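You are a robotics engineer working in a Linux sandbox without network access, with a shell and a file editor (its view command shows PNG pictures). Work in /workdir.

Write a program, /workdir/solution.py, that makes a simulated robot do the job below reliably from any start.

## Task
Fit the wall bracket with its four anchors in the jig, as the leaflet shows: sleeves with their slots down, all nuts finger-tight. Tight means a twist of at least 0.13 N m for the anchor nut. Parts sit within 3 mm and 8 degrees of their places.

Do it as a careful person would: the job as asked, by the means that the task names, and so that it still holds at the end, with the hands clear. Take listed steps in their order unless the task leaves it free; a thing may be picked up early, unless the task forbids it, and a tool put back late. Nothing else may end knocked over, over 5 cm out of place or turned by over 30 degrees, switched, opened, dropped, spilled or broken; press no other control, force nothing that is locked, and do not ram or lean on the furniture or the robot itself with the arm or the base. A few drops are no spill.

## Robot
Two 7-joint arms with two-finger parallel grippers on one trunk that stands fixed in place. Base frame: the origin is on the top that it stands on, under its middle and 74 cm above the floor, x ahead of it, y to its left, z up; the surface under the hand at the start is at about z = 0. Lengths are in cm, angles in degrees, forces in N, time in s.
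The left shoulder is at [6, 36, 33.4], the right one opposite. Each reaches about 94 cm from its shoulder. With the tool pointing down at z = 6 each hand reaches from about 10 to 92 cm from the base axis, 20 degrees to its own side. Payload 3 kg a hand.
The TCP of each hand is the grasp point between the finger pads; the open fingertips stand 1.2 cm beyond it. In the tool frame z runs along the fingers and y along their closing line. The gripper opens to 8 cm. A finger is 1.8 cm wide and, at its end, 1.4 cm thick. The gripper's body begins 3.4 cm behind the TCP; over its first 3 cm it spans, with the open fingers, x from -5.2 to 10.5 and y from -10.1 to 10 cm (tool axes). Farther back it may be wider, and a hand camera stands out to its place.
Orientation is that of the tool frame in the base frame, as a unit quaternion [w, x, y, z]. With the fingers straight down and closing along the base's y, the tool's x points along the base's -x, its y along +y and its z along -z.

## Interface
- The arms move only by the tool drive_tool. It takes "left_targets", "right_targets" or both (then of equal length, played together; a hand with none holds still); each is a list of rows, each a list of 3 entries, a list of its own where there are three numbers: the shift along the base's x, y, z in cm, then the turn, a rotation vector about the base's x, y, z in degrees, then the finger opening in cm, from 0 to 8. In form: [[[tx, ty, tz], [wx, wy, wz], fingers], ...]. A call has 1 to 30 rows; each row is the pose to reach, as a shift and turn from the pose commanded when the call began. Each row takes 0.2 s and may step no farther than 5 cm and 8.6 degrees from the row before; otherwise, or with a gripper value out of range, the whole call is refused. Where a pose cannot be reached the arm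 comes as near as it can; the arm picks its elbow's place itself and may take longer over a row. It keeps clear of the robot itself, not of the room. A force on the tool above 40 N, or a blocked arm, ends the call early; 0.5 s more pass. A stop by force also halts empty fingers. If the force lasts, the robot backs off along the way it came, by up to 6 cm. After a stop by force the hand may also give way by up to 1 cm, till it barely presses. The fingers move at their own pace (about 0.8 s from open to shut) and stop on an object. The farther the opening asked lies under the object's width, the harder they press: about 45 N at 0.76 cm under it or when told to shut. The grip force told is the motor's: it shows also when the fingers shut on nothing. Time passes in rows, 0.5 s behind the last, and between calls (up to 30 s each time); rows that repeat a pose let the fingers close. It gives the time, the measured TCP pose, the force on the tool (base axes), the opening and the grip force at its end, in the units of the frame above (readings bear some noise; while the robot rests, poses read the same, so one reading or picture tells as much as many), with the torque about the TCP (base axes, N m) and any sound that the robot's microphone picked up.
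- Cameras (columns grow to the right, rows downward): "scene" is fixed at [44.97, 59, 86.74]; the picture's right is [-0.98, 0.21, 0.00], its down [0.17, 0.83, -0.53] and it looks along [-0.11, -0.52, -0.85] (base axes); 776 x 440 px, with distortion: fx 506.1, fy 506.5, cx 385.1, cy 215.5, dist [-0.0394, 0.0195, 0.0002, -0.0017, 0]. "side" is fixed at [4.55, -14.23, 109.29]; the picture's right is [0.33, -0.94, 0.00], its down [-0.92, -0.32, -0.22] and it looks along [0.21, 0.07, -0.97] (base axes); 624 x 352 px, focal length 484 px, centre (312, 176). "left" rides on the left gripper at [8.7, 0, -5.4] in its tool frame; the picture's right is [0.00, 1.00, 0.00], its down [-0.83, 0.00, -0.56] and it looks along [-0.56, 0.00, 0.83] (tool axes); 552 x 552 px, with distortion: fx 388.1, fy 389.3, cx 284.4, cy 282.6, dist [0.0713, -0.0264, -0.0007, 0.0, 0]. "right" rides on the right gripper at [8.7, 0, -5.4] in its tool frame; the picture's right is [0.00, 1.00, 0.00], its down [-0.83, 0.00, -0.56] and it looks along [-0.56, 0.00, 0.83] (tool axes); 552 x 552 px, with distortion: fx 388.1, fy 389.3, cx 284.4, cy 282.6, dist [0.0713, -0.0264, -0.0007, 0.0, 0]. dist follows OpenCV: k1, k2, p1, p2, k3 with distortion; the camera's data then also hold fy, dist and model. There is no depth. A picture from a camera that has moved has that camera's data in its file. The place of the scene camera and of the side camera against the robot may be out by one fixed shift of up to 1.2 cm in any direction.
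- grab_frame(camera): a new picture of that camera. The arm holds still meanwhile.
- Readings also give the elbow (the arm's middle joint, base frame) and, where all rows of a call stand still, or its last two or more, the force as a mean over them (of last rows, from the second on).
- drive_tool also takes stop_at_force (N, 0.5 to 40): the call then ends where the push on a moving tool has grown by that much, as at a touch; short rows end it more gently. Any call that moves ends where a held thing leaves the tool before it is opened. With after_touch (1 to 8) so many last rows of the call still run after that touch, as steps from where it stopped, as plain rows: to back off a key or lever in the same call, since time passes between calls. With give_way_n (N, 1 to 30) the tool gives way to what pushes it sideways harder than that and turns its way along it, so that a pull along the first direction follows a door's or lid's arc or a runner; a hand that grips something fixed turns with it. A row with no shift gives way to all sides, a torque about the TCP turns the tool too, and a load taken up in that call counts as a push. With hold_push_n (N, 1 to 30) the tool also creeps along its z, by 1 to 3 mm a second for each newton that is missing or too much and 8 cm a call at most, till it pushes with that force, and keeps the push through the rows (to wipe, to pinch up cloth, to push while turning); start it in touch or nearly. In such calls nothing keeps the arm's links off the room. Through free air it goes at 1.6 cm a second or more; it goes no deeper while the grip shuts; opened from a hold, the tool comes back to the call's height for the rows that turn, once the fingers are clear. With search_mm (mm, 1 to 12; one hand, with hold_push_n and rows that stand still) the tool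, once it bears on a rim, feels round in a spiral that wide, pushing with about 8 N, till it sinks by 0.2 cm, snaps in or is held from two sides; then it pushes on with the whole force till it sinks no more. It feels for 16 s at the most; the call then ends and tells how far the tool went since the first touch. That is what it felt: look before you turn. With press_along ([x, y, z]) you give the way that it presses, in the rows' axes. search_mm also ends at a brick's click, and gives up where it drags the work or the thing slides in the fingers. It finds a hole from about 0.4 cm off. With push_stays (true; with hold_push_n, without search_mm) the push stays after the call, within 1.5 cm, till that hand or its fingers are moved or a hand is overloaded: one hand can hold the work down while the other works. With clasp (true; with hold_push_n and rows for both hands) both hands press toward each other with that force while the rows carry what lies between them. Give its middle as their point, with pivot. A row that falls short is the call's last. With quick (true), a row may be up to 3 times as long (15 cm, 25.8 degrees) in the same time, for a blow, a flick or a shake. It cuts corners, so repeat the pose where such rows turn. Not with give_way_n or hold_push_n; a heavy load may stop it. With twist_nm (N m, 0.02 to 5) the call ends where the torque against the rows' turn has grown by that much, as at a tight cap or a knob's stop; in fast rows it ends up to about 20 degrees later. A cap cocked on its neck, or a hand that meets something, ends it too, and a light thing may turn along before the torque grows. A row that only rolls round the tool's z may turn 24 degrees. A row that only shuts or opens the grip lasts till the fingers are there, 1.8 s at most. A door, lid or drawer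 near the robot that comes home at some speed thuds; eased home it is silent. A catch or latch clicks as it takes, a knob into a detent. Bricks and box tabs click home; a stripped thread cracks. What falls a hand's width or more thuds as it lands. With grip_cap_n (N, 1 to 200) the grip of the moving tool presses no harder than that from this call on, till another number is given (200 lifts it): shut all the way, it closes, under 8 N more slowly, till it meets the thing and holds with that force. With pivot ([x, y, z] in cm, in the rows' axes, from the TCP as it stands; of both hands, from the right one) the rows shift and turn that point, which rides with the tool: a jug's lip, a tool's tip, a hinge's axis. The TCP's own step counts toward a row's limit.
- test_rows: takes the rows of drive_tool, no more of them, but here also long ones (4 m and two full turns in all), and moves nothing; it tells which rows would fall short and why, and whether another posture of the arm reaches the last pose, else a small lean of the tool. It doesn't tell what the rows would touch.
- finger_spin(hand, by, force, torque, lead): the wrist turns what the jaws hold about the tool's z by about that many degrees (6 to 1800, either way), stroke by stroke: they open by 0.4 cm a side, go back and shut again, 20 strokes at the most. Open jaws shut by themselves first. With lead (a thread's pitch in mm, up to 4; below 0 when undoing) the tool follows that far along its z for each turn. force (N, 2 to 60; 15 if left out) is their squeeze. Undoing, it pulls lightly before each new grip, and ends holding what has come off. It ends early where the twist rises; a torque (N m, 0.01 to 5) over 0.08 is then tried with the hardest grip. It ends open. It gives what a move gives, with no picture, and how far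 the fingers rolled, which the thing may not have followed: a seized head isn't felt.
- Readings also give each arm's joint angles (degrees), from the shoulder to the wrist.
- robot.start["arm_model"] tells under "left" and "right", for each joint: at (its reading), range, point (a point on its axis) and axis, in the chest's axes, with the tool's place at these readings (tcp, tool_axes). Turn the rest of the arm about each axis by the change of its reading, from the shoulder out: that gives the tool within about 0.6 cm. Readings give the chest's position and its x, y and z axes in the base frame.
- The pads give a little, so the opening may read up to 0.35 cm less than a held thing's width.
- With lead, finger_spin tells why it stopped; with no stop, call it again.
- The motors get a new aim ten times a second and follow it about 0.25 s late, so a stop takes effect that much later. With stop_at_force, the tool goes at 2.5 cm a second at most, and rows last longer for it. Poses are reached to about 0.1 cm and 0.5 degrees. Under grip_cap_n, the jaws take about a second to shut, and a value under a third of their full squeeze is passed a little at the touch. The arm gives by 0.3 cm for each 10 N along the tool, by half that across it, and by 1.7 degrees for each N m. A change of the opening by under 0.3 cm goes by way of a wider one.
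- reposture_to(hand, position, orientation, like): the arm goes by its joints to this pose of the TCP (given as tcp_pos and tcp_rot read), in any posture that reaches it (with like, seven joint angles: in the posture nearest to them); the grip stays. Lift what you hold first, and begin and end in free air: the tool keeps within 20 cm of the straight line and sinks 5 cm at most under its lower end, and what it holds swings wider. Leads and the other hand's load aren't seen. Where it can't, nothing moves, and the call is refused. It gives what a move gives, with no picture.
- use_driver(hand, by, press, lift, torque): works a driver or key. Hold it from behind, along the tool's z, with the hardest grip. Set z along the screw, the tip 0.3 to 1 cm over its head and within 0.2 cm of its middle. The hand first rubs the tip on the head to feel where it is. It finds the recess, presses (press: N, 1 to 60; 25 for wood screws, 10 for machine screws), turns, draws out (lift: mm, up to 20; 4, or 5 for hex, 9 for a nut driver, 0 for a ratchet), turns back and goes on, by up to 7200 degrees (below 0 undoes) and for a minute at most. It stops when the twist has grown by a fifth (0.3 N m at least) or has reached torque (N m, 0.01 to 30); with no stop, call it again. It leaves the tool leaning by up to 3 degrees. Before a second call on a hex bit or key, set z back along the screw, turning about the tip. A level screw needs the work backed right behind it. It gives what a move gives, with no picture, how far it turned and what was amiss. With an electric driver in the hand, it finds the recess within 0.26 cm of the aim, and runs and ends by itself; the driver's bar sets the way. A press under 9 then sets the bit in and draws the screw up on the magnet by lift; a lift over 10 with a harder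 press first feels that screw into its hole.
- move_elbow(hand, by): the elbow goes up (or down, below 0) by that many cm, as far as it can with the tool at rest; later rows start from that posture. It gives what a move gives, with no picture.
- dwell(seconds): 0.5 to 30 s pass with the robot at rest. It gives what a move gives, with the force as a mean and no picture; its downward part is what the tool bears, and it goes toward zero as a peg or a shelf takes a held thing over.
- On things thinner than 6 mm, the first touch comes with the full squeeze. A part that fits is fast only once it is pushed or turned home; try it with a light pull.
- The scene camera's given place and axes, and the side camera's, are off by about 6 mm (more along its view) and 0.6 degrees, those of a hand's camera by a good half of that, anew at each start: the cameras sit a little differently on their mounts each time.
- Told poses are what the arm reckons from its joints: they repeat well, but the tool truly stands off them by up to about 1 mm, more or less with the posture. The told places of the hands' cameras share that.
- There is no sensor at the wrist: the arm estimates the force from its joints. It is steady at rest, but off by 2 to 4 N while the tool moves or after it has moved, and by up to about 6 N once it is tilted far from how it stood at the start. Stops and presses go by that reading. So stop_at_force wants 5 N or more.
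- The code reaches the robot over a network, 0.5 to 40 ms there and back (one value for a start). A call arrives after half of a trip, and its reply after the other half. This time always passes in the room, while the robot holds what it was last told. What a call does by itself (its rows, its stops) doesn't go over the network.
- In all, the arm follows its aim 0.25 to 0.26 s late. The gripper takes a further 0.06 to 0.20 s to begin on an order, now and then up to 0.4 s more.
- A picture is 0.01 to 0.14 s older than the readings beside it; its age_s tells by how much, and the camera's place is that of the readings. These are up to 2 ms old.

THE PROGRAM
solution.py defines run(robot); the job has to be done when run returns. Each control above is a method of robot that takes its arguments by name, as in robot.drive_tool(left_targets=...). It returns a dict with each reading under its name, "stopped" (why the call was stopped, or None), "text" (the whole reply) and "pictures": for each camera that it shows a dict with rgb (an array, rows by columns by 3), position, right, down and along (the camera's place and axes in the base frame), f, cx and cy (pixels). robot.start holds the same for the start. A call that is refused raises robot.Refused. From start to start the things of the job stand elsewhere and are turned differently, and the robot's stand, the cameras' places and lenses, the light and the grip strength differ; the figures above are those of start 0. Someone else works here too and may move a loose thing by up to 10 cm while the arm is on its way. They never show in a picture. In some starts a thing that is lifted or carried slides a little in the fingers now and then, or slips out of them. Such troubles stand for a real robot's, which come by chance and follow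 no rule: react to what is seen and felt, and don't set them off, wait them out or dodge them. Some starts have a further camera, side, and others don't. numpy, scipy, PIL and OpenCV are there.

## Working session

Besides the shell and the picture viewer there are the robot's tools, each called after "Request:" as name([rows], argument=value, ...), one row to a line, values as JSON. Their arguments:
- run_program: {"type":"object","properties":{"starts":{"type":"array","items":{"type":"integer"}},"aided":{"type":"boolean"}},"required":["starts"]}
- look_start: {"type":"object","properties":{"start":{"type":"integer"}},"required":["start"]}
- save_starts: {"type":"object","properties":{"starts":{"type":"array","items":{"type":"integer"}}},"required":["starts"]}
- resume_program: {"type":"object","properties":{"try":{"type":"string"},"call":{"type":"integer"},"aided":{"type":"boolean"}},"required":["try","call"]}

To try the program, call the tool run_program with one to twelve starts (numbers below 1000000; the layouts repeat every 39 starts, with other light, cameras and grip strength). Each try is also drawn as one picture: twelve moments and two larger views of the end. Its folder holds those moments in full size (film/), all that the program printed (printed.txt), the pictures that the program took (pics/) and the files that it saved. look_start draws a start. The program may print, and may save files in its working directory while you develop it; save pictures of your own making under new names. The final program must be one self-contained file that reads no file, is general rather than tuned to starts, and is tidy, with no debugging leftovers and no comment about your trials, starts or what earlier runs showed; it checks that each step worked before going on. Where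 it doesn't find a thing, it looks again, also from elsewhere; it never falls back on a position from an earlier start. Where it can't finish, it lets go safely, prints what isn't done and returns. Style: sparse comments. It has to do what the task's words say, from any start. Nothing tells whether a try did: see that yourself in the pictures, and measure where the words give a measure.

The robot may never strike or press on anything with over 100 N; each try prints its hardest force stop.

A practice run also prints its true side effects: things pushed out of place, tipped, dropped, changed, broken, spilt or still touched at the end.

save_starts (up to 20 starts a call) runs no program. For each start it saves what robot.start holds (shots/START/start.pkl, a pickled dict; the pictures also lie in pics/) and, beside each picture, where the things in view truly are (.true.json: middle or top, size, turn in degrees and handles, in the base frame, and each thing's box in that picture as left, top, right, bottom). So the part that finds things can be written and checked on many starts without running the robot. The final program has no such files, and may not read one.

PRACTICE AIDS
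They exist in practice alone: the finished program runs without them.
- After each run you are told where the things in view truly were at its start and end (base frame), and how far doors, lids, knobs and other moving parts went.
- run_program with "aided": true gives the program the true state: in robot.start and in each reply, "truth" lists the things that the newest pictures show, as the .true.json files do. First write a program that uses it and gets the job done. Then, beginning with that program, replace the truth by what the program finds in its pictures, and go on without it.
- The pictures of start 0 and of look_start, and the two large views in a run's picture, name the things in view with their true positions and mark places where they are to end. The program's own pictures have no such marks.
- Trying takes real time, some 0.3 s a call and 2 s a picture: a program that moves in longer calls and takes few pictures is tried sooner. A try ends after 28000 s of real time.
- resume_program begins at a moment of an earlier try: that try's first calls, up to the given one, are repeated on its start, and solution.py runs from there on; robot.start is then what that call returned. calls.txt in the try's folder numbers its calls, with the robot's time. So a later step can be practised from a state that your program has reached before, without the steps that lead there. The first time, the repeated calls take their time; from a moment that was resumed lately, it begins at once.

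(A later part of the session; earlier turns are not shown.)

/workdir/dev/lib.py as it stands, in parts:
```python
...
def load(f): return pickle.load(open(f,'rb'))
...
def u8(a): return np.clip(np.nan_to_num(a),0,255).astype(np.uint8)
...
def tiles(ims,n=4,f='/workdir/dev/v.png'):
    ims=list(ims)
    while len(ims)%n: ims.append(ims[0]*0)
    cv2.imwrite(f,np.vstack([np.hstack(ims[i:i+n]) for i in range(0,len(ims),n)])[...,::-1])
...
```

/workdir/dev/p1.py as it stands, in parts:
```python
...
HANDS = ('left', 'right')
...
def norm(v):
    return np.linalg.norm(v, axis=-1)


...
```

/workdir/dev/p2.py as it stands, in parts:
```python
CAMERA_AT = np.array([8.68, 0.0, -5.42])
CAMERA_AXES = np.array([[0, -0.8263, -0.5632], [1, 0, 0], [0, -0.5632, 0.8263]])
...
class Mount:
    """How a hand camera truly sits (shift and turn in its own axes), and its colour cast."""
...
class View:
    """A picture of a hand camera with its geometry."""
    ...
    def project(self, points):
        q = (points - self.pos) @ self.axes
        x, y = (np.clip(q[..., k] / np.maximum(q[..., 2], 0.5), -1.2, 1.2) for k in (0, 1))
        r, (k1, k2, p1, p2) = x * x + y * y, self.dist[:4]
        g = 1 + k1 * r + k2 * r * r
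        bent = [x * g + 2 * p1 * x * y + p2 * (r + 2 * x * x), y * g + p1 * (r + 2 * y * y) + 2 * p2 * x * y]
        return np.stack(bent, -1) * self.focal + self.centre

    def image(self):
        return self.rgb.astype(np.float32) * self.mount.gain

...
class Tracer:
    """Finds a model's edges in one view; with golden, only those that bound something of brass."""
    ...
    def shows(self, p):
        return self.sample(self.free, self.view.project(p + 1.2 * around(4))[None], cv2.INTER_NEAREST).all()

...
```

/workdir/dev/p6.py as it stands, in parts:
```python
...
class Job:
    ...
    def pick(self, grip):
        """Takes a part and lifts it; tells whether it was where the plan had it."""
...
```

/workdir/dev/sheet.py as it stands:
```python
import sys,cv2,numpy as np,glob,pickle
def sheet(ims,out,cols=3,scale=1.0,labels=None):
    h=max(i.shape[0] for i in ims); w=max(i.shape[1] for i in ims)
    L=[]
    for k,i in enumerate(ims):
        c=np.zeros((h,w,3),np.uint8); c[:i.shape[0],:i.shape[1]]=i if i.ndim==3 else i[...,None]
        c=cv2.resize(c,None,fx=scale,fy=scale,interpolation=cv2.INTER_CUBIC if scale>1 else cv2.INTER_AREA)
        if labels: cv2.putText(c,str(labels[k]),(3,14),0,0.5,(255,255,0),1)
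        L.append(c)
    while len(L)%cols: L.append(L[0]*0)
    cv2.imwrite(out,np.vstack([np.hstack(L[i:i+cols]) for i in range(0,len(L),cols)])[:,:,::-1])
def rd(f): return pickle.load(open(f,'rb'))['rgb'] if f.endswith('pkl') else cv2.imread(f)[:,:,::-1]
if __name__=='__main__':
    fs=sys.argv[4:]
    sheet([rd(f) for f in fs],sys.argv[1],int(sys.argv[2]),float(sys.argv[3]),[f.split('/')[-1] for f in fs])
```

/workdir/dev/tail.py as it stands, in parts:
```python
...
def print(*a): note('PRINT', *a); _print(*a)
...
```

Request:
run_program(starts=[390,391,393,394,395,396,397,399,400,401,402,403])

```text
start 390: the program ran to its end; ended at 1132 s after 779 calls; force stops 0; side effects: none; picture: runs/023_start390/film.png
truly, at the start (base frame, cm): wall bracket middle [43.4, -35.7, 2.3], turned -47.0 degrees; anchor bolt middle [20.5, 22.4, 5.9], turned -107.0 degrees; slotted sleeve middle [47.5, 2.9, 3.0], turned 60.0 degrees; anchor washer middle [28.5, -17.6, 2.1], turned -89.0 degrees; anchor bolt middle [18.7, 17.7, 5.9], turned -90.0 degrees; slotted sleeve middle [32.0, 40.9, 3.0], turned -63.0 degrees; anchor washer middle [28.6, -22.6, 2.1], turned -89.0 degrees; anchor bolt middle [16.8, 13.1, 5.9], turned -123.0 degrees; slotted sleeve middle [20.4, 30.8, 3.0], turned -80.0 degrees; anchor washer middle [28.7, -27.6, 2.1], turned -89.0 degrees; anchor bolt middle [15.0, 8.4, 5.9], turned -78.0 degrees; slotted sleeve middle [47.3, 22.6, 3.0], turned 69.0 degrees; anchor washer middle [28.8, -32.5, 2.1], turned -89.0 degrees; anchor nut middle [21.3, -20.5, 1.7], turned 46.0 degrees; anchor nut middle [19.9, -6.8, 0.5], turned 48.0 degrees; anchor nut middle [36.7, -18.2, 0.5], turned -33.0 degrees
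truly, at the end (base frame, cm): wall bracket middle [32.0, -2.1, 11.1], turned 89.0 degrees; anchor bolt middle [35.2, 3.2, 5.9], turned -157.0 degrees; slotted sleeve middle [35.2, 3.2, 5.8], turned 95.0 degrees; anchor washer middle [28.8, -7.2, 9.3], turned -90.0 degrees; anchor bolt middle [35.2, -7.2, 5.9], turned -97.0 degrees; slotted sleeve middle [28.8, 3.2, 5.8], turned -107.0 degrees; anchor washer middle [35.2, 3.2, 9.3], turned -69.0 degrees; anchor bolt middle [28.8, 3.2, 5.9], turned -155.0 degrees; slotted sleeve middle [28.8, -7.2, 5.8], turned -125.0 degrees; anchor washer middle [35.2, -7.2, 9.3], turned -71.0 degrees; anchor bolt middle [28.8, -7.2, 5.9], turned -96.0 degrees; slotted sleeve middle [35.2, -7.2, 5.8], turned 140.0 degrees; anchor washer middle [28.8, 3.2, 9.3], turned -12.0 degrees; anchor nut middle [28.8, -7.2, 10.0], turned 94.0 degrees; anchor nut middle [35.2, -7.2, 10.0], turned 89.0 degrees; anchor nut middle [35.2, 3.2, 10.0], turned -89.0 degrees
Trying again: a nut slipped out of the fingers
The bracket is fitted and its nuts are tight.

start 391: the program ran to its end; ended at 1248 s after 855 calls; force stops 0; side effects: none; picture: runs/023_start391/film.png
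truly, at the start (base frame, cm): wall bracket middle [43.9, -3.2, 2.3], turned 97.0 degrees; anchor bolt middle [26.1, 43.9, 5.9], turned -107.0 degrees; slotted sleeve middle [44.6, 37.0, 4.2], turned 142.0 degrees; anchor washer middle [27.1, -11.0, 2.1], turned -72.0 degrees; anchor bolt middle [24.3, 39.2, 5.9], turned -90.0 degrees; slotted sleeve middle [43.6, 13.4, 3.0], turned 141.0 degrees; anchor washer middle [28.6, -15.8, 2.1], turned -72.0 degrees; anchor bolt middle [22.4, 34.6, 5.9], turned -123.0 degrees; slotted sleeve middle [26.5, 4.6, 4.2], turned -67.0 degrees; anchor washer middle [30.2, -20.5, 2.1], turned -72.0 degrees; anchor bolt middle [20.6, 29.9, 5.9], turned -78.0 degrees; slotted sleeve middle [31.0, 23.3, 3.0], turned -148.0 degrees; anchor washer middle [31.8, -25.3, 2.1], turned -72.0 degrees; anchor nut middle [17.7, 21.8, 0.5], turned 147.0 degrees; anchor nut middle [13.3, 13.8, 0.5], turned 64.0 degrees; anchor nut middle [45.8, -14.3, 0.5], turned -77.0 degrees
truly, at the end (base frame, cm): wall bracket middle [31.9, 8.0, 11.1], turned 90.0 degrees; anchor bolt middle [28.8, 2.8, 5.9], turned -156.0 degrees; slotted sleeve middle [28.8, 2.8, 5.8], turned 58.0 degrees; anchor washer middle [35.2, 2.8, 9.3], turned -53.0 degrees; anchor bolt middle [28.8, 13.2, 5.9], turned -157.0 degrees; slotted sleeve middle [35.2, 2.8, 5.8], turned 96.0 degrees; anchor washer middle [35.2, 13.2, 9.3], turned -71.0 degrees; anchor bolt middle [35.2, 2.8, 5.9], turned -156.0 degrees; slotted sleeve middle [35.2, 13.2, 5.8], turned -131.0 degrees; anchor washer middle [28.8, 13.2, 9.3], turned -85.0 degrees; anchor bolt middle [35.2, 13.2, 5.9], turned -97.0 degrees; slotted sleeve middle [28.8, 13.2, 5.8], turned -136.0 degrees; anchor washer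 middle [28.8, 2.8, 9.3], turned -74.0 degrees; anchor nut middle [28.8, 13.2, 10.0], turned -68.0 degrees; anchor nut middle [35.2, 2.8, 10.0], turned -86.0 degrees; anchor nut middle [28.8, 2.8, 10.0], turned 52.0 degrees
Trying again: a sleeve slipped out of the fingers
Trying again: a bolt slipped out of the fingers
Trying again: a nut slipped out of the fingers
The bracket is fitted and its nuts are tight.

start 393: the program ran to its end; ended at 1548 s after 1035 calls; force stops 0; side effects: none; picture: runs/023_start393/film.png
truly, at the start (base frame, cm): wall bracket middle [42.6, -8.4, 2.3], turned -77.0 degrees; anchor bolt middle [20.0, 49.1, 5.9], turned -78.0 degrees; slotted sleeve middle [47.7, 26.3, 3.0], turned 11.0 degrees; anchor washer middle [15.7, 7.6, 2.1], turned -86.0 degrees; anchor bolt middle [20.7, 44.1, 5.9], turned -61.0 degrees; slotted sleeve middle [18.0, 24.9, 3.0], turned -108.0 degrees; anchor washer middle [16.1, 2.6, 2.1], turned -86.0 degrees; anchor bolt middle [21.4, 39.2, 5.9], turned -94.0 degrees; slotted sleeve middle [35.0, 48.9, 3.0], turned -57.0 degrees; anchor washer middle [16.5, -2.4, 2.1], turned -86.0 degrees; anchor bolt middle [22.1, 34.2, 5.9], turned -49.0 degrees; slotted sleeve middle [47.6, 13.2, 3.0], turned 118.0 degrees; anchor washer middle [16.9, -7.4, 2.1], turned -86.0 degrees; anchor nut middle [30.9, 6.3, 0.8], turned 165.0 degrees; anchor nut middle [23.4, -20.2, 0.5], turned -166.0 degrees; anchor nut middle [22.4, 8.7, 0.5], turned -77.0 degrees
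truly, at the end (base frame, cm): wall bracket middle [42.6, -8.4, 2.3], turned -77.0 degrees; anchor bolt middle [35.2, 12.8, 5.9], turned -147.0 degrees; slotted sleeve middle [47.7, 26.3, 3.0], turned 11.0 degrees; anchor washer middle [15.7, 7.6, 2.1], turned -86.0 degrees; anchor bolt middle [28.8, 23.3, 5.9], turned 151.0 degrees; slotted sleeve middle [18.0, 24.9, 3.0], turned -108.0 degrees; anchor washer middle [16.1, 2.6, 2.1], turned -86.0 degrees; anchor bolt middle [35.2, 23.2, 5.9], turned -90.0 degrees; slotted sleeve middle [35.0, 48.9, 3.0], turned -57.0 degrees; anchor washer middle [16.5, -2.4, 2.1], turned -86.0 degrees; anchor bolt middle [23.0, 38.1, 3.8], turned -11.0 degrees; slotted sleeve middle [47.6, 13.2, 3.0], turned 118.0 degrees; anchor washer middle [16.9, -7.4, 2.1], turned -86.0 degrees; anchor nut middle [24.0, -0.2, 0.5], turned 60.0 degrees; anchor nut middle [23.4, -20.2, 0.5], turned -166.0 degrees; anchor nut middle [22.4, 8.7, 0.5], turned -77.0 degrees
Trying again: a bolt slipped out of the fingers
Trying again: a bolt is no longer where it was
Trying again: a bolt is no longer where it was
Trying again: a bolt was not found
Trying again: a bolt is no longer where it was
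Trying again: a bolt was not found
Trying again: a bolt is no longer where it was
Trying again: a bolt was not found
Trying again: a bolt is no longer where it was
Trying again: a bolt was not found
Trying again: a bolt was not found
Trying again: a bolt was not found
Trying again: a bolt is no longer where it was
Trying again: a bolt was not found
Trying again: a bolt is no longer where it was
Trying again: a bolt was not found
Trying again: a bolt is no longer where it was
Trying again: a bolt was not found
Trying again: a bolt was not found
Trying again: a bolt was not found
Giving up: a bolt is no longer where it was
Not done: 1 x bolt not fitted; 4 x sleeve not fitted; 1 x bracket not fitted; 4 x washer not fitted; 4 x nut not fitted; 4 x nut not tightened

start 394: the program ran to its end; ended at 1255 s after 833 calls; force stops 0; side effects: none; picture: runs/023_start394/film.png
truly, at the start (base frame, cm): wall bracket middle [46.6, -12.0, 2.3], turned 97.0 degrees; anchor bolt middle [24.9, 47.5, 5.9], turned -93.0 degrees; slotted sleeve middle [44.9, 54.1, 3.0], turned 91.0 degrees; anchor washer middle [16.6, 5.9, 2.1], turned -54.0 degrees; anchor bolt middle [24.3, 42.5, 5.9], turned -76.0 degrees; slotted sleeve middle [35.6, 31.3, 0.8], turned -73.0 degrees; anchor washer middle [19.5, 1.9, 2.1], turned -54.0 degrees; anchor bolt middle [23.7, 37.6, 5.9], turned -109.0 degrees; slotted sleeve middle [15.6, 45.9, 3.0], turned 138.0 degrees; anchor washer middle [22.4, -2.2, 2.1], turned -54.0 degrees; anchor bolt middle [23.1, 32.6, 5.9], turned -64.0 degrees; slotted sleeve middle [40.5, 34.9, 3.0], turned 41.0 degrees; anchor washer middle [25.4, -6.2, 2.1], turned -54.0 degrees; anchor nut middle [40.7, 29.2, 0.5], turned 24.0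 degrees; anchor nut middle [19.4, -20.8, 0.5], turned 164.0 degrees; anchor nut middle [37.2, -13.7, 0.5], turned -42.0 degrees
truly, at the end (base frame, cm): wall bracket middle [32.0, 17.9, 11.1], turned 89.0 degrees; anchor bolt middle [28.8, 12.8, 5.9], turned 143.0 degrees; slotted sleeve middle [35.2, 12.7, 5.8], turned 64.0 degrees; anchor washer middle [28.8, 12.8, 9.3], turned -74.0 degrees; anchor bolt middle [28.8, 23.2, 5.9], turned -37.0 degrees; slotted sleeve middle [28.8, 23.2, 5.8], turned 110.0 degrees; anchor washer middle [35.2, 12.7, 9.3], turned -54.0 degrees; anchor bolt middle [35.2, 12.8, 5.9], turned -97.0 degrees; anchor washer middle [35.2, 23.2, 9.3], turned 5.0 degrees; anchor bolt middle [35.2, 23.2, 5.9], turned -97.0 degrees; slotted sleeve middle [35.2, 23.2, 5.8], turned -6.0 degrees; anchor washer middle [28.8, 23.3, 9.3], turned -36.0 degrees; anchor nut middle [28.8, 23.2, 10.0], turned -146.0 degrees; anchor nut middle [35.2, 12.8, 10.0], turned -26.0 degrees; anchor nut middle [35.2, 23.2, 10.0], turned -126.0 degrees; anchor nut middle [28.8, 12.8, 10.0], turned -104.0 degrees
Trying again: a sleeve is no longer where it was
The bracket is fitted and its nuts are tight.

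start 395: the program ran to its end; ended at 1303 s after 860 calls; force stops 0; side effects: none; picture: runs/023_start395/film.png
truly, at the start (base frame, cm): wall bracket middle [40.8, -14.7, 2.3], turned 175.0 degrees; anchor bolt middle [16.6, 50.1, 5.9], turned -70.0 degrees; slotted sleeve middle [32.0, 60.5, 3.0], turned -53.0 degrees; anchor washer middle [27.7, 1.0, 2.1], turned -90.0 degrees; anchor bolt middle [18.0, 45.3, 5.9], turned -53.0 degrees; slotted sleeve middle [41.6, 54.8, 3.0], turned 102.0 degrees; anchor washer middle [27.7, -4.0, 2.1], turned -90.0 degrees; anchor bolt middle [19.4, 40.4, 5.9], turned -86.0 degrees; slotted sleeve middle [22.9, 9.9, 3.0], turned 68.0 degrees; anchor washer middle [27.6, -9.0, 2.1], turned -90.0 degrees; anchor bolt middle [20.8, 35.6, 5.9], turned -41.0 degrees; slotted sleeve middle [19.4, 27.3, 3.0], turned -58.0 degrees; anchor washer middle [27.6, -14.0, 2.1], turned -90.0 degrees; anchor nut middle [21.2, 15.3, 0.5], turned -110.0 degrees; anchor nut middle [52.3, 4.0, 0.5], turned 136.0 degrees; anchor nut middle [34.3, 6.3, 0.5], turned -104.0 degrees
truly, at the end (base frame, cm): wall bracket middle [32.1, 18.0, 11.1], turned -90.0 degrees; anchor bolt middle [28.8, 23.2, 5.9], turned 143.0 degrees; slotted sleeve middle [28.8, 23.2, 5.8], turned 161.0 degrees; anchor washer middle [35.2, 12.8, 9.3], turned -72.0 degrees; anchor bolt middle [28.8, 12.8, 5.9], turned 144.0 degrees; slotted sleeve middle [35.2, 12.8, 5.8], turned 57.0 degrees; anchor bolt middle [35.2, 12.8, 5.9], turned -97.0 degrees; slotted sleeve middle [35.2, 23.2, 5.8], turned 41.0 degrees; anchor washer middle [28.8, 23.2, 9.3], turned -31.0 degrees; anchor bolt middle [35.2, 23.2, 5.9], turned -97.0 degrees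; slotted sleeve middle [28.8, 12.8, 5.8], turned -104.0 degrees; anchor washer middle [28.9, 12.8, 9.3], turned -121.0 degrees; anchor nut middle [35.2, 12.8, 10.0], turned 132.0 degrees; anchor nut middle [28.8, 23.2, 10.0], turned -67.0 degrees; anchor nut middle [35.2, 23.2, 10.0], turned 53.0 degrees; anchor nut middle [28.8, 12.8, 10.0], turned -127.0 degrees
Trying again: a nut was not found
The bracket is fitted and its nuts are tight.

start 396: the program ran to its end; ended at 1093 s after 735 calls; force stops 0; side effects: none; picture: runs/023_start396/film.png
truly, at the start (base frame, cm): wall bracket middle [50.0, -20.2, 2.3], turned 82.0 degrees; anchor bolt middle [23.1, 42.7, 5.9], turned -80.0 degrees; slotted sleeve middle [41.5, 12.7, 3.0], turned 155.0 degrees; anchor washer middle [12.8, -7.5, 2.1], turned -59.0 degrees; anchor bolt middle [23.7, 37.8, 5.9], turned -63.0 degrees; slotted sleeve middle [40.5, 49.6, 3.0], turned -72.0 degrees; anchor washer middle [15.4, -11.8, 2.1], turned -59.0 degrees; anchor bolt middle [24.2, 32.8, 5.9], turned -96.0 degrees; slotted sleeve middle [38.4, 43.3, 4.2], turned -143.0 degrees; anchor washer middle [18.1, -16.0, 2.1], turned -59.0 degrees; anchor bolt middle [24.8, 27.8, 5.9], turned -51.0 degrees; slotted sleeve middle [23.2, 3.6, 3.0], turned -101.0 degrees; anchor washer middle [20.7, -20.3, 2.1], turned -59.0 degrees; anchor nut middle [33.9, -12.6, 0.5], turned 83.0 degrees; anchor nut middle [41.2, -7.9, 0.5], turned -75.0 degrees; anchor nut middle [39.5, -17.3, 0.5], turned -114.0 degrees
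truly, at the end (base frame, cm): wall bracket middle [32.0, 8.0, 11.1], turned 89.0 degrees; anchor bolt middle [28.8, 2.8, 5.9], turned -35.0 degrees; slotted sleeve middle [35.2, 13.2, 5.8], turned 130.0 degrees; anchor washer middle [35.2, 2.8, 9.3], turned -41.0 degrees; anchor bolt middle [28.8, 13.2, 5.9], turned -37.0 degrees; slotted sleeve middle [35.2, 2.8, 5.8], turned -158.0 degrees; anchor washer middle [35.2, 13.2, 9.3], turned 21.0 degrees; anchor bolt middle [35.2, 2.8, 5.9], turned -157.0 degrees; slotted sleeve middle [28.8, 2.8, 5.8], turned 152.0 degrees; anchor washer middle [28.8, 2.8, 9.3], turned -61.0 degrees; anchor bolt middle [35.2, 13.2, 5.9], turned -97.0 degrees; slotted sleeve middle [28.8, 13.2, 5.8], turned -128.0 degrees; anchor washer middle [28.8, 13.2, 9.3], turned 0.0 degrees; anchor nut middle [35.2, 13.2, 10.0], turned -90.0 degrees; anchor nut middle [28.8, 13.2, 10.0], turned 52.0 degrees; anchor nut middle [35.2, 2.8, 10.0], turned 91.0 degrees
The bracket is fitted and its nuts are tight.

start 397: the program ran to its end; ended at 1596 s after 1074 calls; force stops 0; side effects: none; picture: runs/023_start397/film.png
truly, at the start (base frame, cm): wall bracket middle [43.2, -28.9, 2.3], turned -177.0 degrees; anchor bolt middle [22.0, 37.0, 5.9], turned -80.0 degrees; slotted sleeve middle [37.7, 30.9, 3.0], turned -151.0 degrees; anchor washer middle [24.8, -13.6, 2.1], turned -69.0 degrees; anchor bolt middle [22.5, 32.0, 5.9], turned -63.0 degrees; slotted sleeve middle [14.0, 23.9, 3.0], turned 27.0 degrees; anchor washer middle [26.6, -18.2, 2.1], turned -69.0 degrees; anchor bolt middle [23.0, 27.0, 5.9], turned -96.0 degrees; slotted sleeve middle [25.9, 16.0, 3.0], turned 116.0 degrees; anchor washer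 middle [28.4, -22.9, 2.1], turned -69.0 degrees; anchor bolt middle [23.5, 22.1, 5.9], turned -51.0 degrees; slotted sleeve middle [39.5, 15.2, 3.0], turned 177.0 degrees; anchor washer middle [30.2, -27.6, 2.1], turned -69.0 degrees; anchor nut middle [27.8, 1.8, 1.7], turned 26.0 degrees; anchor nut middle [15.9, 4.3, 0.5], turned -113.0 degrees; anchor nut middle [4.4, -14.1, 0.5], turned -8.0 degrees
truly, at the end (base frame, cm): wall bracket middle [43.2, -28.9, 2.3], turned -177.0 degrees; anchor bolt middle [23.9, -2.2, 5.9], turned 30.0 degrees; slotted sleeve middle [30.1, -2.1, 5.8], turned 169.0 degrees; anchor washer middle [24.8, -13.6, 2.1], turned -69.0 degrees; anchor bolt middle [23.8, 8.3, 5.9], turned -30.0 degrees; slotted sleeve middle [16.3, 26.1, 0.8], turned -77.0 degrees; anchor washer middle [26.6, -18.2, 2.1], turned -69.0 degrees; anchor bolt middle [30.2, -2.2, 5.9], turned -151.0 degrees; slotted sleeve middle [23.8, 8.3, 5.8], turned 94.0 degrees; anchor washer middle [28.4, -22.9, 2.1], turned -69.0 degrees; anchor bolt middle [30.2, 8.1, 5.9], turned -90.0 degrees; slotted sleeve middle [30.2, 8.1, 5.8], turned -143.0 degrees; anchor washer middle [30.2, -27.6, 2.1], turned -69.0 degrees; anchor nut middle [37.0, -13.0, 0.5], turned 30.0 degrees; anchor nut middle [15.9, 4.3, 0.5], turned -113.0 degrees; anchor nut middle [4.4, -14.1, 0.5], turned -8.0 degrees
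Trying again: a sleeve slipped out of the fingers
Trying again: no hand can get at a sleeve
Trying again: a sleeve is no longer where it was
Trying again: no hand can get at a sleeve
Trying again: no hand can get at a sleeve
Trying again: no hand can get at a sleeve
Trying again: a sleeve is no longer where it was
Trying again: no hand can get at a sleeve
Trying again: no hand can get at a sleeve
Trying again: no hand can get at a sleeve
Trying again: a sleeve is no longer where it was
Trying again: no hand can get at a sleeve
Trying again: no hand can get at a sleeve
Trying again: no hand can get at a sleeve
Trying again: a sleeve is no longer where it was
Trying again: no hand can get at a sleeve
Trying again: no hand can get at a sleeve
Trying again: no hand can get at a sleeve
Trying again: a sleeve is no longer where it was
Trying again: no hand can get at a sleeve
Giving up: no hand can get at a sleeve
Not done: 1 x sleeve not fitted; 1 x bracket not fitted; 4 x washer not fitted; 4 x nut not fitted; 4 x nut not tightened

start 399: the program ran to its end; ended at 1159 s after 804 calls; force stops 0; side effects: none; picture: runs/023_start399/film.png
truly, at the start (base frame, cm): wall bracket middle [44.1, -4.9, 2.3], turned -89.0 degrees; anchor bolt middle [27.7, 37.9, 5.9], turned -122.0 degrees; slotted sleeve middle [41.1, 26.6, 3.0], turned 119.0 degrees; anchor washer middle [28.8, -10.2, 2.1], turned -93.0 degrees; anchor bolt middle [24.8, 33.9, 5.9], turned -105.0 degrees; slotted sleeve middle [24.5, 4.4, 3.0], turned 25.0 degrees; anchor washer middle [28.6, -15.2, 2.1], turned -93.0 degrees; anchor bolt middle [21.8, 29.8, 5.9], turned -138.0 degrees; slotted sleeve middle [29.8, 7.8, 4.2], turned 154.0 degrees; anchor washer middle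 [28.3, -20.2, 2.1], turned -93.0 degrees; anchor bolt middle [18.9, 25.8, 5.9], turned -93.0 degrees; slotted sleeve middle [38.6, 44.7, 3.0], turned -34.0 degrees; anchor washer middle [28.1, -25.2, 2.1], turned -93.0 degrees; anchor nut middle [46.6, 10.0, 0.5], turned 27.0 degrees; anchor nut middle [6.6, -20.7, 0.5], turned -1.0 degrees; anchor nut middle [45.5, -21.4, 0.5], turned 85.0 degrees
truly, at the end (base frame, cm): wall bracket middle [32.0, 8.0, 11.1], turned -91.0 degrees; anchor bolt middle [35.2, 2.8, 5.9], turned 143.0 degrees; slotted sleeve middle [35.2, 13.2, 5.8], turned 153.0 degrees; anchor washer middle [35.2, 2.8, 9.3], turned -77.0 degrees; anchor bolt middle [35.2, 13.2, 5.9], turned -157.0 degrees; slotted sleeve middle [28.8, 13.2, 5.8], turned 20.0 degrees; anchor washer middle [35.2, 13.2, 9.3], turned -93.0 degrees; anchor bolt middle [28.8, 13.2, 5.9], turned -157.0 degrees; slotted sleeve middle [35.2, 2.8, 5.8], turned 49.0 degrees; anchor washer middle [28.7, 13.2, 9.3], turned 138.0 degrees; anchor bolt middle [28.8, 2.8, 5.9], turned -97.0 degrees; slotted sleeve middle [28.8, 2.8, 5.8], turned 157.0 degrees; anchor washer middle [28.8, 2.8, 9.3], turned -13.0 degrees; anchor nut middle [28.8, 13.2, 10.0], turned -89.0 degrees; anchor nut middle [28.8, 2.8, 10.0], turned -70.0 degrees; anchor nut middle [35.2, 13.2, 10.0], turned -90.0 degrees
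The bracket is fitted and its nuts are tight.

start 400: the program ran to its end; ended at 1125 s after 766 calls; force stops 0; side effects: none; picture: runs/023_start400/film.png
truly, at the start (base frame, cm): wall bracket middle [42.5, -8.4, 2.3], turned -178.0 degrees; anchor bolt middle [18.8, 26.1, 5.9], turned -121.0 degrees; slotted sleeve middle [37.4, 41.6, 0.8], turned 82.0 degrees; anchor washer middle [22.5, -7.4, 2.1], turned -104.0 degrees; anchor bolt middle [15.9, 22.0, 5.9], turned -104.0 degrees; slotted sleeve middle [28.9, 13.3, 4.2], turned 171.0 degrees; anchor washer middle [21.3, -12.2, 2.1], turned -104.0 degrees; anchor bolt middle [13.1, 17.9, 5.9], turned -137.0 degrees; slotted sleeve middle [40.6, 32.3, 3.0], turned -124.0 degrees; anchor washer middle [20.1, -17.1, 2.1], turned -104.0 degrees; anchor bolt middle [10.2, 13.8, 5.9], turned -92.0 degrees; slotted sleeve middle [33.1, 11.0, 4.2], turned 0.0 degrees; anchor washer middle [18.9, -21.9, 2.1], turned -104.0 degrees; anchor nut middle [43.8, -24.0, 0.5], turned 156.0 degrees; anchor nut middle [31.4, 4.8, 1.7], turned -41.0 degrees; anchor nut middle [54.1, -19.6, 0.5], turned 81.0 degrees
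truly, at the end (base frame, cm): wall bracket middle [32.0, 8.0, 11.1], turned -90.0 degrees; anchor bolt middle [28.8, 2.8, 5.9], turned -36.0 degrees; slotted sleeve middle [28.8, 2.8, 5.8], turned -161.0 degrees; anchor washer middle [35.2, 2.7, 9.3], turned -89.0 degrees; anchor bolt middle [28.8, 13.2, 5.9], turned -156.0 degrees; slotted sleeve middle [35.2, 13.2, 5.8], turned 163.0 degrees; anchor washer middle [28.8, 2.8, 9.3], turned -107.0 degrees; anchor bolt middle [35.2, 13.2, 5.9], turned -157.0 degrees; slotted sleeve middle [28.8, 13.2, 5.8], turned -86.0 degrees; anchor washer middle [28.8, 13.2, 9.3], turned -63.0 degrees; anchor bolt middle [35.2, 2.8, 5.9], turned -155.0 degrees; slotted sleeve middle [35.2, 2.8, 5.8], turned -5.0 degrees; anchor washer middle [35.2, 13.2, 9.3], turned -84.0 degrees; anchor nut middle [35.2, 2.8, 10.0], turned 35.0 degrees; anchor nut middle [35.2, 13.2, 10.0], turned -86.0 degrees; anchor nut middle [28.8, 13.2, 10.0], turned 143.0 degrees
The bracket is fitted and its nuts are tight.

start 401: the program ran to its end; ended at 1222 s after 813 calls; force stops 0; side effects: none; picture: runs/023_start401/film.png
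truly, at the start (base frame, cm): wall bracket middle [42.7, -8.4, 2.3], turned -176.0 degrees; anchor bolt middle [20.9, 49.2, 5.9], turned -80.0 degrees; slotted sleeve middle [15.0, 25.8, 3.0], turned -68.0 degrees; anchor washer middle [29.0, -1.3, 2.1], turned -82.0 degrees; anchor bolt middle [21.5, 44.2, 5.9], turned -63.0 degrees; slotted sleeve middle [33.5, 21.3, 4.2], turned -133.0 degrees; anchor washer middle [29.6, -6.2, 2.1], turned -82.0 degrees; anchor bolt middle [22.1, 39.2, 5.9], turned -96.0 degrees; slotted sleeve middle [48.9, 33.1, 3.0], turned -70.0 degrees; anchor washer middle [30.3, -11.2, 2.1], turned -82.0 degrees; anchor bolt middle [22.6, 34.3, 5.9], turned -51.0 degrees; slotted sleeve middle [22.0, 17.5, 3.0], turned -148.0 degrees; anchor washer middle [31.0, -16.1, 2.1], turned -82.0 degrees; anchor nut middle [21.7, 11.9, 0.5], turned -58.0 degrees; anchor nut middle [47.3, 26.6, 0.5], turned -88.0 degrees; anchor nut middle [38.1, -18.9, 0.5], turned -28.0 degrees
truly, at the end (base frame, cm): wall bracket middle [32.0, 18.1, 11.1], turned -90.0 degrees; anchor bolt middle [28.8, 12.8, 5.9], turned 143.0 degrees; slotted sleeve middle [28.8, 23.2, 5.8], turned -56.0 degrees; anchor washer middle [35.2, 12.8, 9.3], turned -63.0 degrees; anchor bolt middle [28.8, 23.2, 5.9], turned 143.0 degrees; slotted sleeve middle [35.2, 12.8, 5.8], turned 157.0 degrees; anchor washer middle [35.2, 23.2, 9.3], turned -104.0 degrees; anchor bolt middle [35.2, 12.8, 5.9], turned -97.0 degrees; slotted sleeve middle [28.8, 12.8, 5.8], turned -115.0 degrees; anchor washer middle [28.8, 23.2, 9.3], turned -4.0 degrees; anchor bolt middle [35.2, 23.2, 5.9], turned -37.0 degrees; slotted sleeve middle [35.2, 23.2, 5.8], turned -154.0 degrees; anchor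 washer middle [28.8, 12.8, 9.3], turned -121.0 degrees; anchor nut middle [28.8, 12.8, 10.0], turned -146.0 degrees; anchor nut middle [28.8, 23.2, 10.0], turned -177.0 degrees; anchor nut middle [35.2, 12.8, 10.0], turned -128.0 degrees
Trying again: a nut is no longer where it was
The bracket is fitted and its nuts are tight.

start 402: the program ran to its end; ended at 1212 s after 832 calls; force stops 0; side effects: none; picture: runs/023_start402/film.png
truly, at the start (base frame, cm): wall bracket middle [36.1, -35.0, 2.3], turned -94.0 degrees; anchor bolt middle [12.0, 21.2, 5.9], turned -78.0 degrees; slotted sleeve middle [33.1, 30.8, 3.0], turned -8.0 degrees; anchor washer middle [26.0, -30.1, 2.1], turned -88.0 degrees; anchor bolt middle [12.7, 16.2, 5.9], turned -61.0 degrees; slotted sleeve middle [34.2, 8.3, 3.0], turned 82.0 degrees; anchor washer middle [26.2, -35.1, 2.1], turned -88.0 degrees; anchor bolt middle [13.4, 11.3, 5.9], turned -94.0 degrees; slotted sleeve middle [15.7, -0.2, 3.0], turned -69.0 degrees; anchor washer middle [26.4, -40.1, 2.1], turned -88.0 degrees; anchor bolt middle [14.1, 6.3, 5.9], turned -49.0 degrees; slotted sleeve middle [39.5, -9.1, 3.0], turned -150.0 degrees; anchor washer middle [26.6, -45.1, 2.1], turned -88.0 degrees; anchor nut middle [24.3, -17.6, 0.5], turned -54.0 degrees; anchor nut middle [33.1, -17.7, 0.5], turned -79.0 degrees; anchor nut middle [27.9, -10.6, 1.7], turned -126.0 degrees
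truly, at the end (base frame, cm): wall bracket middle [27.1, -7.0, 11.1], turned -90.0 degrees; anchor bolt middle [23.8, -12.2, 5.9], turned -37.0 degrees; slotted sleeve middle [23.8, -1.8, 5.8], turned -49.0 degrees; anchor washer middle [30.2, -1.8, 9.3], turned -69.0 degrees; anchor bolt middle [23.8, -1.8, 5.9], turned -96.0 degrees; slotted sleeve middle [30.2, -1.8, 5.8], turned 76.0 degrees; anchor washer middle [30.2, -12.2, 9.3], turned -109.0 degrees; anchor bolt middle [30.2, -1.8, 5.9], turned -157.0 degrees; slotted sleeve middle [23.8, -12.2, 5.8], turned -95.0 degrees; anchor washer middle [23.8, -1.9, 9.3], turned -65.0 degrees; anchor bolt middle [30.2, -12.2, 5.9], turned -97.0 degrees; slotted sleeve middle [30.2, -12.2, 5.8], turned -175.0 degrees; anchor washer middle [23.8, -12.2, 9.3], turned -108.0 degrees; anchor nut middle [23.8, -1.8, 10.0], turned -128.0 degrees; anchor nut middle [30.2, -12.2, 10.0], turned -151.0 degrees; anchor nut middle [30.2, -1.8, 10.0], turned -131.0 degrees
Trying again: the fingers met something on the way to a washer
The bracket is fitted and its nuts are tight.

start 403: the program ran to its end; ended at 1038 s after 711 calls; force stops 0; side effects: none; picture: runs/023_start403/film.png
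truly, at the start (base frame, cm): wall bracket middle [47.2, -24.0, 2.3], turned 121.0 degrees; anchor bolt middle [23.7, 37.3, 5.9], turned -115.0 degrees; slotted sleeve middle [38.2, 18.0, 3.0], turned -18.0 degrees; anchor washer middle [33.1, -9.3, 2.1], turned -92.0 degrees; anchor bolt middle [21.3, 33.0, 5.9], turned -98.0 degrees; slotted sleeve middle [24.3, 11.9, 3.0], turned 161.0 degrees; anchor washer middle [33.0, -14.3, 2.1], turned -92.0 degrees; anchor bolt middle [18.9, 28.6, 5.9], turned -131.0 degrees; slotted sleeve middle [41.0, 7.9, 3.0], turned -148.0 degrees; anchor washer middle [32.8, -19.3, 2.1], turned -92.0 degrees; anchor bolt middle [16.4, 24.2, 5.9], turned -86.0 degrees; slotted sleeve middle [40.2, 28.2, 3.0], turned 32.0 degrees; anchor washer middle [32.7, -24.3, 2.1], turned -92.0 degrees; anchor nut middle [28.2, -35.1, 0.5], turned 33.0 degrees; anchor nut middle [38.7, -6.8, 0.5], turned 138.0 degrees; anchor nut middle [19.2, 9.4, 0.5], turned 42.0 degrees
truly, at the end (base frame, cm): wall bracket middle [32.0, 8.0, 11.1], turned 89.0 degrees; anchor bolt middle [28.8, 13.2, 5.9], turned -97.0 degrees; slotted sleeve middle [28.8, 13.2, 5.8], turned 38.0 degrees; anchor washer middle [35.2, 13.2, 9.3], turned -52.0 degrees; anchor bolt middle [35.2, 2.8, 5.9], turned -157.0 degrees; slotted sleeve middle [28.8, 2.8, 5.8], turned 135.0 degrees; anchor washer middle [35.2, 2.8, 9.3], turned -53.0 degrees; anchor bolt middle [28.8, 2.8, 5.9], turned -37.0 degrees; slotted sleeve middle [35.2, 2.8, 5.8], turned -155.0 degrees; anchor washer middle [28.8, 13.2, 9.3], turned -111.0 degrees; anchor bolt middle [35.2, 13.2, 5.9], turned -97.0 degrees; slotted sleeve middle [35.2, 13.2, 5.8], turned 27.0 degrees; anchor washer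 middle [28.8, 2.8, 9.3], turned -112.0 degrees; anchor nut middle [35.2, 2.8, 10.0], turned -31.0 degrees; anchor nut middle [28.8, 2.8, 10.0], turned 40.0 degrees; anchor nut middle [28.8, 13.2, 10.0], turned -66.0 degrees
The bracket is fitted and its nuts are tight.
```

```bash
cd /workdir/runs; ls 023_start393 023_start393/film; ls 023_start393/pics | wc -l; ls 023_start393/pics | sed -n 60,140p | tr '\n' ' '
```

```text
023_start393:
calls.txt
film
film.png
pics
printed.txt
solution.py

023_start393/film:
00_0s.png
01_52s.png
02_97s.png
03_163s.png
04_229s.png
05_366s.png
06_523s.png
07_777s.png
08_917s.png
09_1130s.png
10_1320s.png
11_1548s.png
810
078_left.png 080_left.json 080_left.png 083_left.json 083_left.png 085_left.json 085_left.png 087_left.json 087_left.png 092_left.json 092_left.png 094_left.json 094_left.png 1001_left.json 1001_left.png 1004_left.json 1004_left.png 1006_left.json 1006_left.png 1009_left.json 1009_left.png 100_left.json 100_left.png 1011_left.json 1011_left.png 1013_left.json 1013_left.png 1016_left.json 1016_left.png 1018_left.json 1018_left.png 1020_left.json 1020_left.png 1022_left.json 1022_left.png 1024_left.json 1024_left.png 1026_left.json 1026_left.png 1028_left.json 1028_left.png 1030_left.json 1030_left.png 1035_right.json 1035_right.png 1037_right.json 1037_right.png 1039_right.json 1039_right.png 1041_right.json 1041_right.png 1043_right.json 1043_right.png 1045_right.json 1045_right.png 1049_right.json 1049_right.png 1051_right.json 1051_right.png 1053_right.json 1053_right.png 1056_right.json 1056_right.png 1058_right.json 1058_right.png 1060_right.json 1060_right.png 1062_right.json 1062_right.png 1067_left.json 1067_left.png 1069_left.json 1069_left.png 1071_left.json 1071_left.png 1073_left.json 1073_left.png 1075_left.json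 1075_left.png 1077_left.json 1077_left.png 
```

View /workdir/runs/023_start393/film.png

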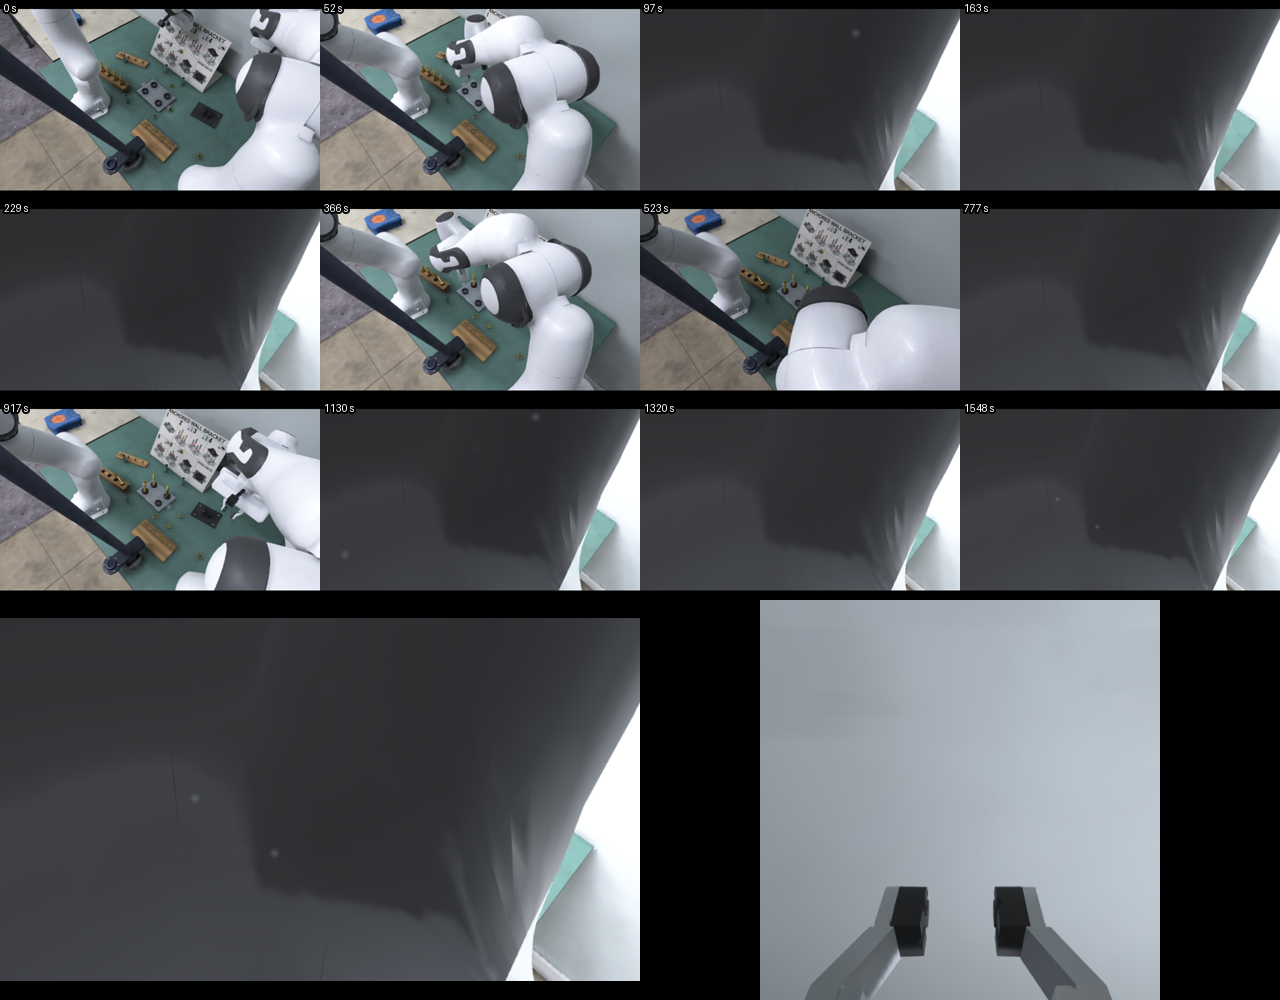

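View /workdir/runs/023_start397/film.png

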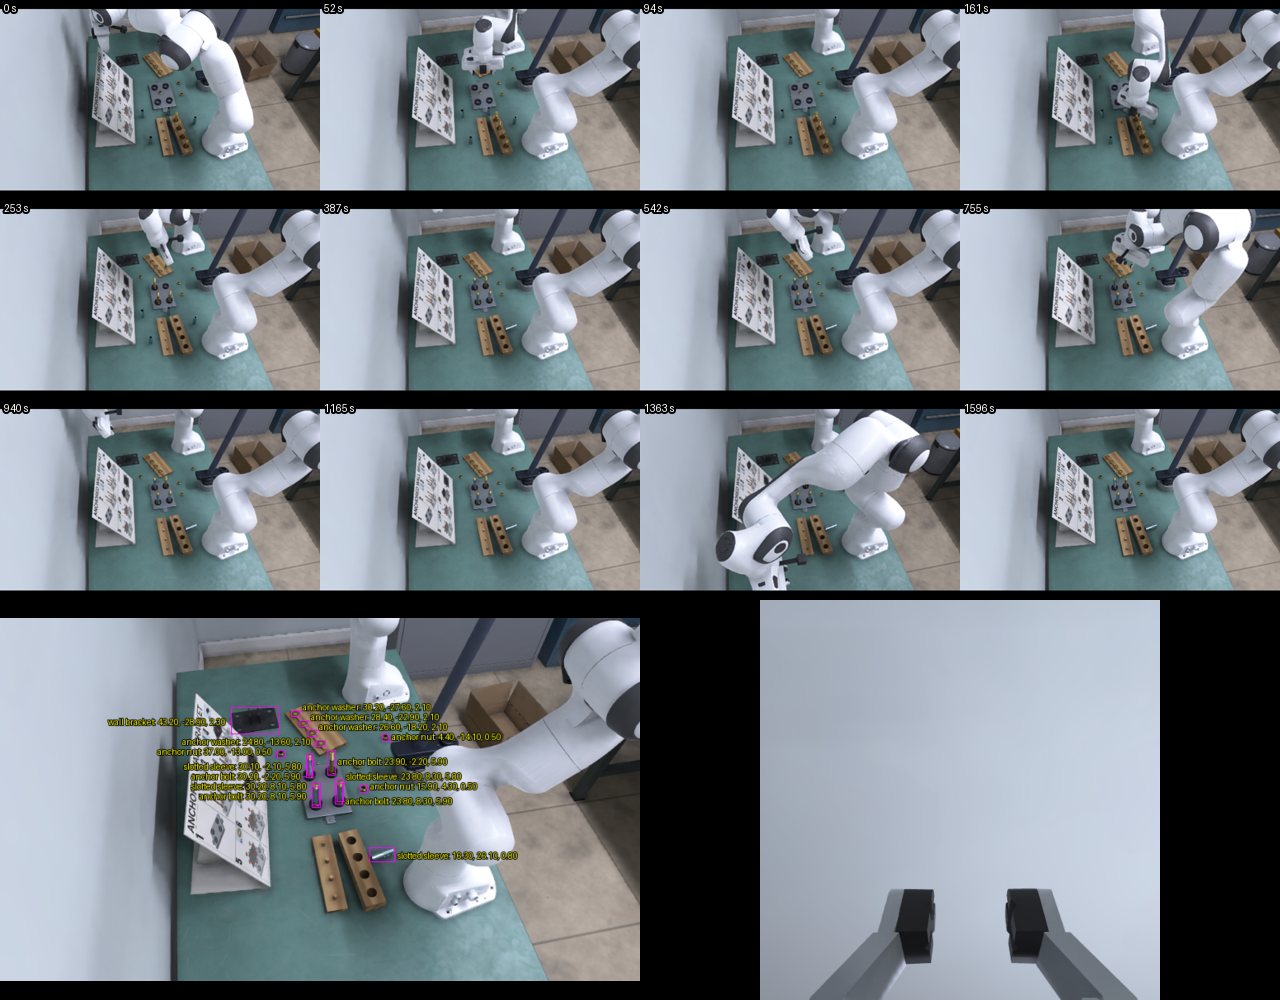

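```bash
cd /workdir/dev; cat ../runs/023_start393/pics/1001_left.json | head -c 900; echo; grep -an "grab_frame" ../runs/023_start393/calls.txt | sed -n 55,110p | cut -c1-100 | tr '\n' ';' | head -c 3000; echo; sed -n 300,330p ../runs/023_start393/calls.txt | cut -c1-200
```

```text
{"position": [26.93, 28.09, 40.02], "right": [-0.0035, 1.0, -0.0036], "down": [1.0, 0.0035, 0.0025], "along": [0.0025, -0.0036, -1.0], "f": 388.1, "cx": 284.4, "cy": 282.6, "fy": 389.3, "dist": [0.0713, -0.0264, -0.0007, 0.0, 0], "model": "radial", "age_s": 0.028}
167:167 260.2 s grab_frame;171:171 268.5 s grab_frame;173:173 269.9 s grab_frame;175:175 271.7 s grab_frame;177:177 273.2 s grab_frame;179:179 274.6 s grab_frame;181:181 276.1 s grab_frame;186:186 287.3 s grab_frame;188:188 288.7 s grab_frame;190:190 290.3 s grab_frame;192:192 292.1 s grab_frame;194:194 294.4 s grab_frame;196:196 295.9 s grab_frame;198:198 297.4 s grab_frame;200:200 298.8 s grab_frame;207:207 323.5 s grab_frame;209:209 325.0 s grab_frame;217:217 335.1 s grab_frame;219:219 339.7 s grab_frame;228:228 353.1 s grab_frame;232:232 356.8 s grab_frame;234:234 358.4 s grab_frame;237:237 362.9 s grab_frame;239:239 366.1 s grab_frame;241:241 369.9 s grab_frame;244:244 376.0 s grab_frame;246:246 377.4 s grab_frame;248:248 379.3 s grab_frame;250:250 381.6 s grab_frame;252:252 382.9 s grab_frame;254:254 384.5 s grab_frame;259:259 395.4 s grab_frame;261:261 396.9 s grab_frame;263:263 398.5 s grab_frame;265:265 399.9 s grab_frame;267:267 401.6 s grab_frame;269:269 403.9 s grab_frame;271:271 405.7 s grab_frame;273:273 407.1 s grab_frame;276:276 418.6 s grab_frame;278:278 420.0 s grab_frame;286:286 431.2 s grab_frame;288:288 436.4 s grab_frame;297:297 449.6 s grab_frame;300:300 451.7 s grab_frame;307:307 468.1 s grab_frame;309:309 469.5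 s grab_frame;317:317 485.1 s grab_frame;326:326 498.6 s grab_frame;329:329 501.9 s grab_frame;331:331 502.9 s grab_frame;333:333 506.1 s grab_frame;335:335 509.9 s grab_frame;338:338 516.3 s grab_frame;340:340 517.8 s grab_frame;342:342 519.3 s grab_frame;
300 451.7 s grab_frame
301 455.1 s reposture_to
302 458.1 s reposture_to
303 461.1 s reposture_to
304 464.5 s reposture_to
305 468.0 s reposture_to
306 468.1 s test_rows
307 468.1 s grab_frame
308 469.5 s drive_tool
309 469.5 s grab_frame
310 470.6 s drive_tool
311 472.9 s drive_tool
312 474.0 s drive_tool
313 476.0 s drive_tool
314 476.9 s drive_tool
315 481.8 s drive_tool
316 485.0 s drive_tool
317 485.1 s grab_frame
318 488.5 s drive_tool
319 489.8 s drive_tool
320 490.8 s drive_tool
321 491.7 s drive_tool
322 492.6 s drive_tool
323 496.1 s drive_tool
324 497.3 s drive_tool
325 498.6 s drive_tool
326 498.6 s grab_frame
327 499.4 s drive_tool
328 501.9 s reposture_to
329 501.9 s grab_frame
330 502.9 s drive_tool
```

```bash
cd /workdir/dev; cat >> lib.py <<'E'
def plain_views(run, lo=0, hi=99999, M=None, gap=2.5):
    M=M or {h:Mount() for h in HANDS}; out=[]
    for f in sorted(glob.glob(f'/workdir/runs/{run}/pics/*.png'),key=lambda f:int(os.path.basename(f).split('_')[0])):
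        n,h=os.path.basename(f)[:-4].split('_'); n=int(n)
        if h in HANDS and lo<=n<=hi and n>0:
            p=json.load(open(f[:-4]+'.json')); p['rgb']=cv2.imread(f)[...,::-1].copy()
            rot=Rotation.from_matrix(np.array([p['right'],p['down'],p['along']]).T@CAMERA_AXES.T).as_matrix()
            v=View(p,np.array(p['position'])-rot@CAMERA_AT,gap,M[h]); v.n=n; v.hand=h; out.append(v)
    return out
def crop(v,p,half=8,size=400):
    c=v.project(np.array(p,float)); k=size/(2*half*v.focal[0]/norm(v.pos-p))
    im=cv2.warpAffine(u8(v.image()*1.2),np.array([[k,0,size/2-k*c[0]],[0,k,size/2-k*c[1]]]),(size,size),flags=cv2.INTER_CUBIC)
    cv2.putText(im,str(getattr(v,'n','')),(5,18),0,.6,(255,255,0),2); return im
E
cat > t_c.py <<'E'
from lib import *
ims=[]
for run,p,lo in (('023_start393',[23,38.1,3.8],500),('023_start397',[16.3,26.1,.8],400)):
    V=[v for v in plain_views(run,lo) if Tracer(v).shows(np.array(p))]
    V.sort(key=lambda v:norm(v.pos-p)); pick=[]
    for v in V:
        if all(norm(v.pos-w.pos)>6 for w in pick): pick.append(v)
    ims+=[crop(v,np.array(p),9,330) for v in pick[:4]]; print([(v.n,v.pos) for v in pick[:4]])
tiles(ims)
E
python3 t_c.py
```

```text
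[(752, array([31.81, 34.15, 23.54])), (504, array([18.46, 42.08, 29.47])), (1049, array([31.08, 15.95, 28.03])), (792, array([20.92, 40.05, 40.02]))]
[(494, array([20.97, 25.18, 40.01])), (909, array([18.95, 32.11, 40.01])), (468, array([23.85, 19.11, 39.99])), (883, array([26.87, 29.07, 40.03]))]
```

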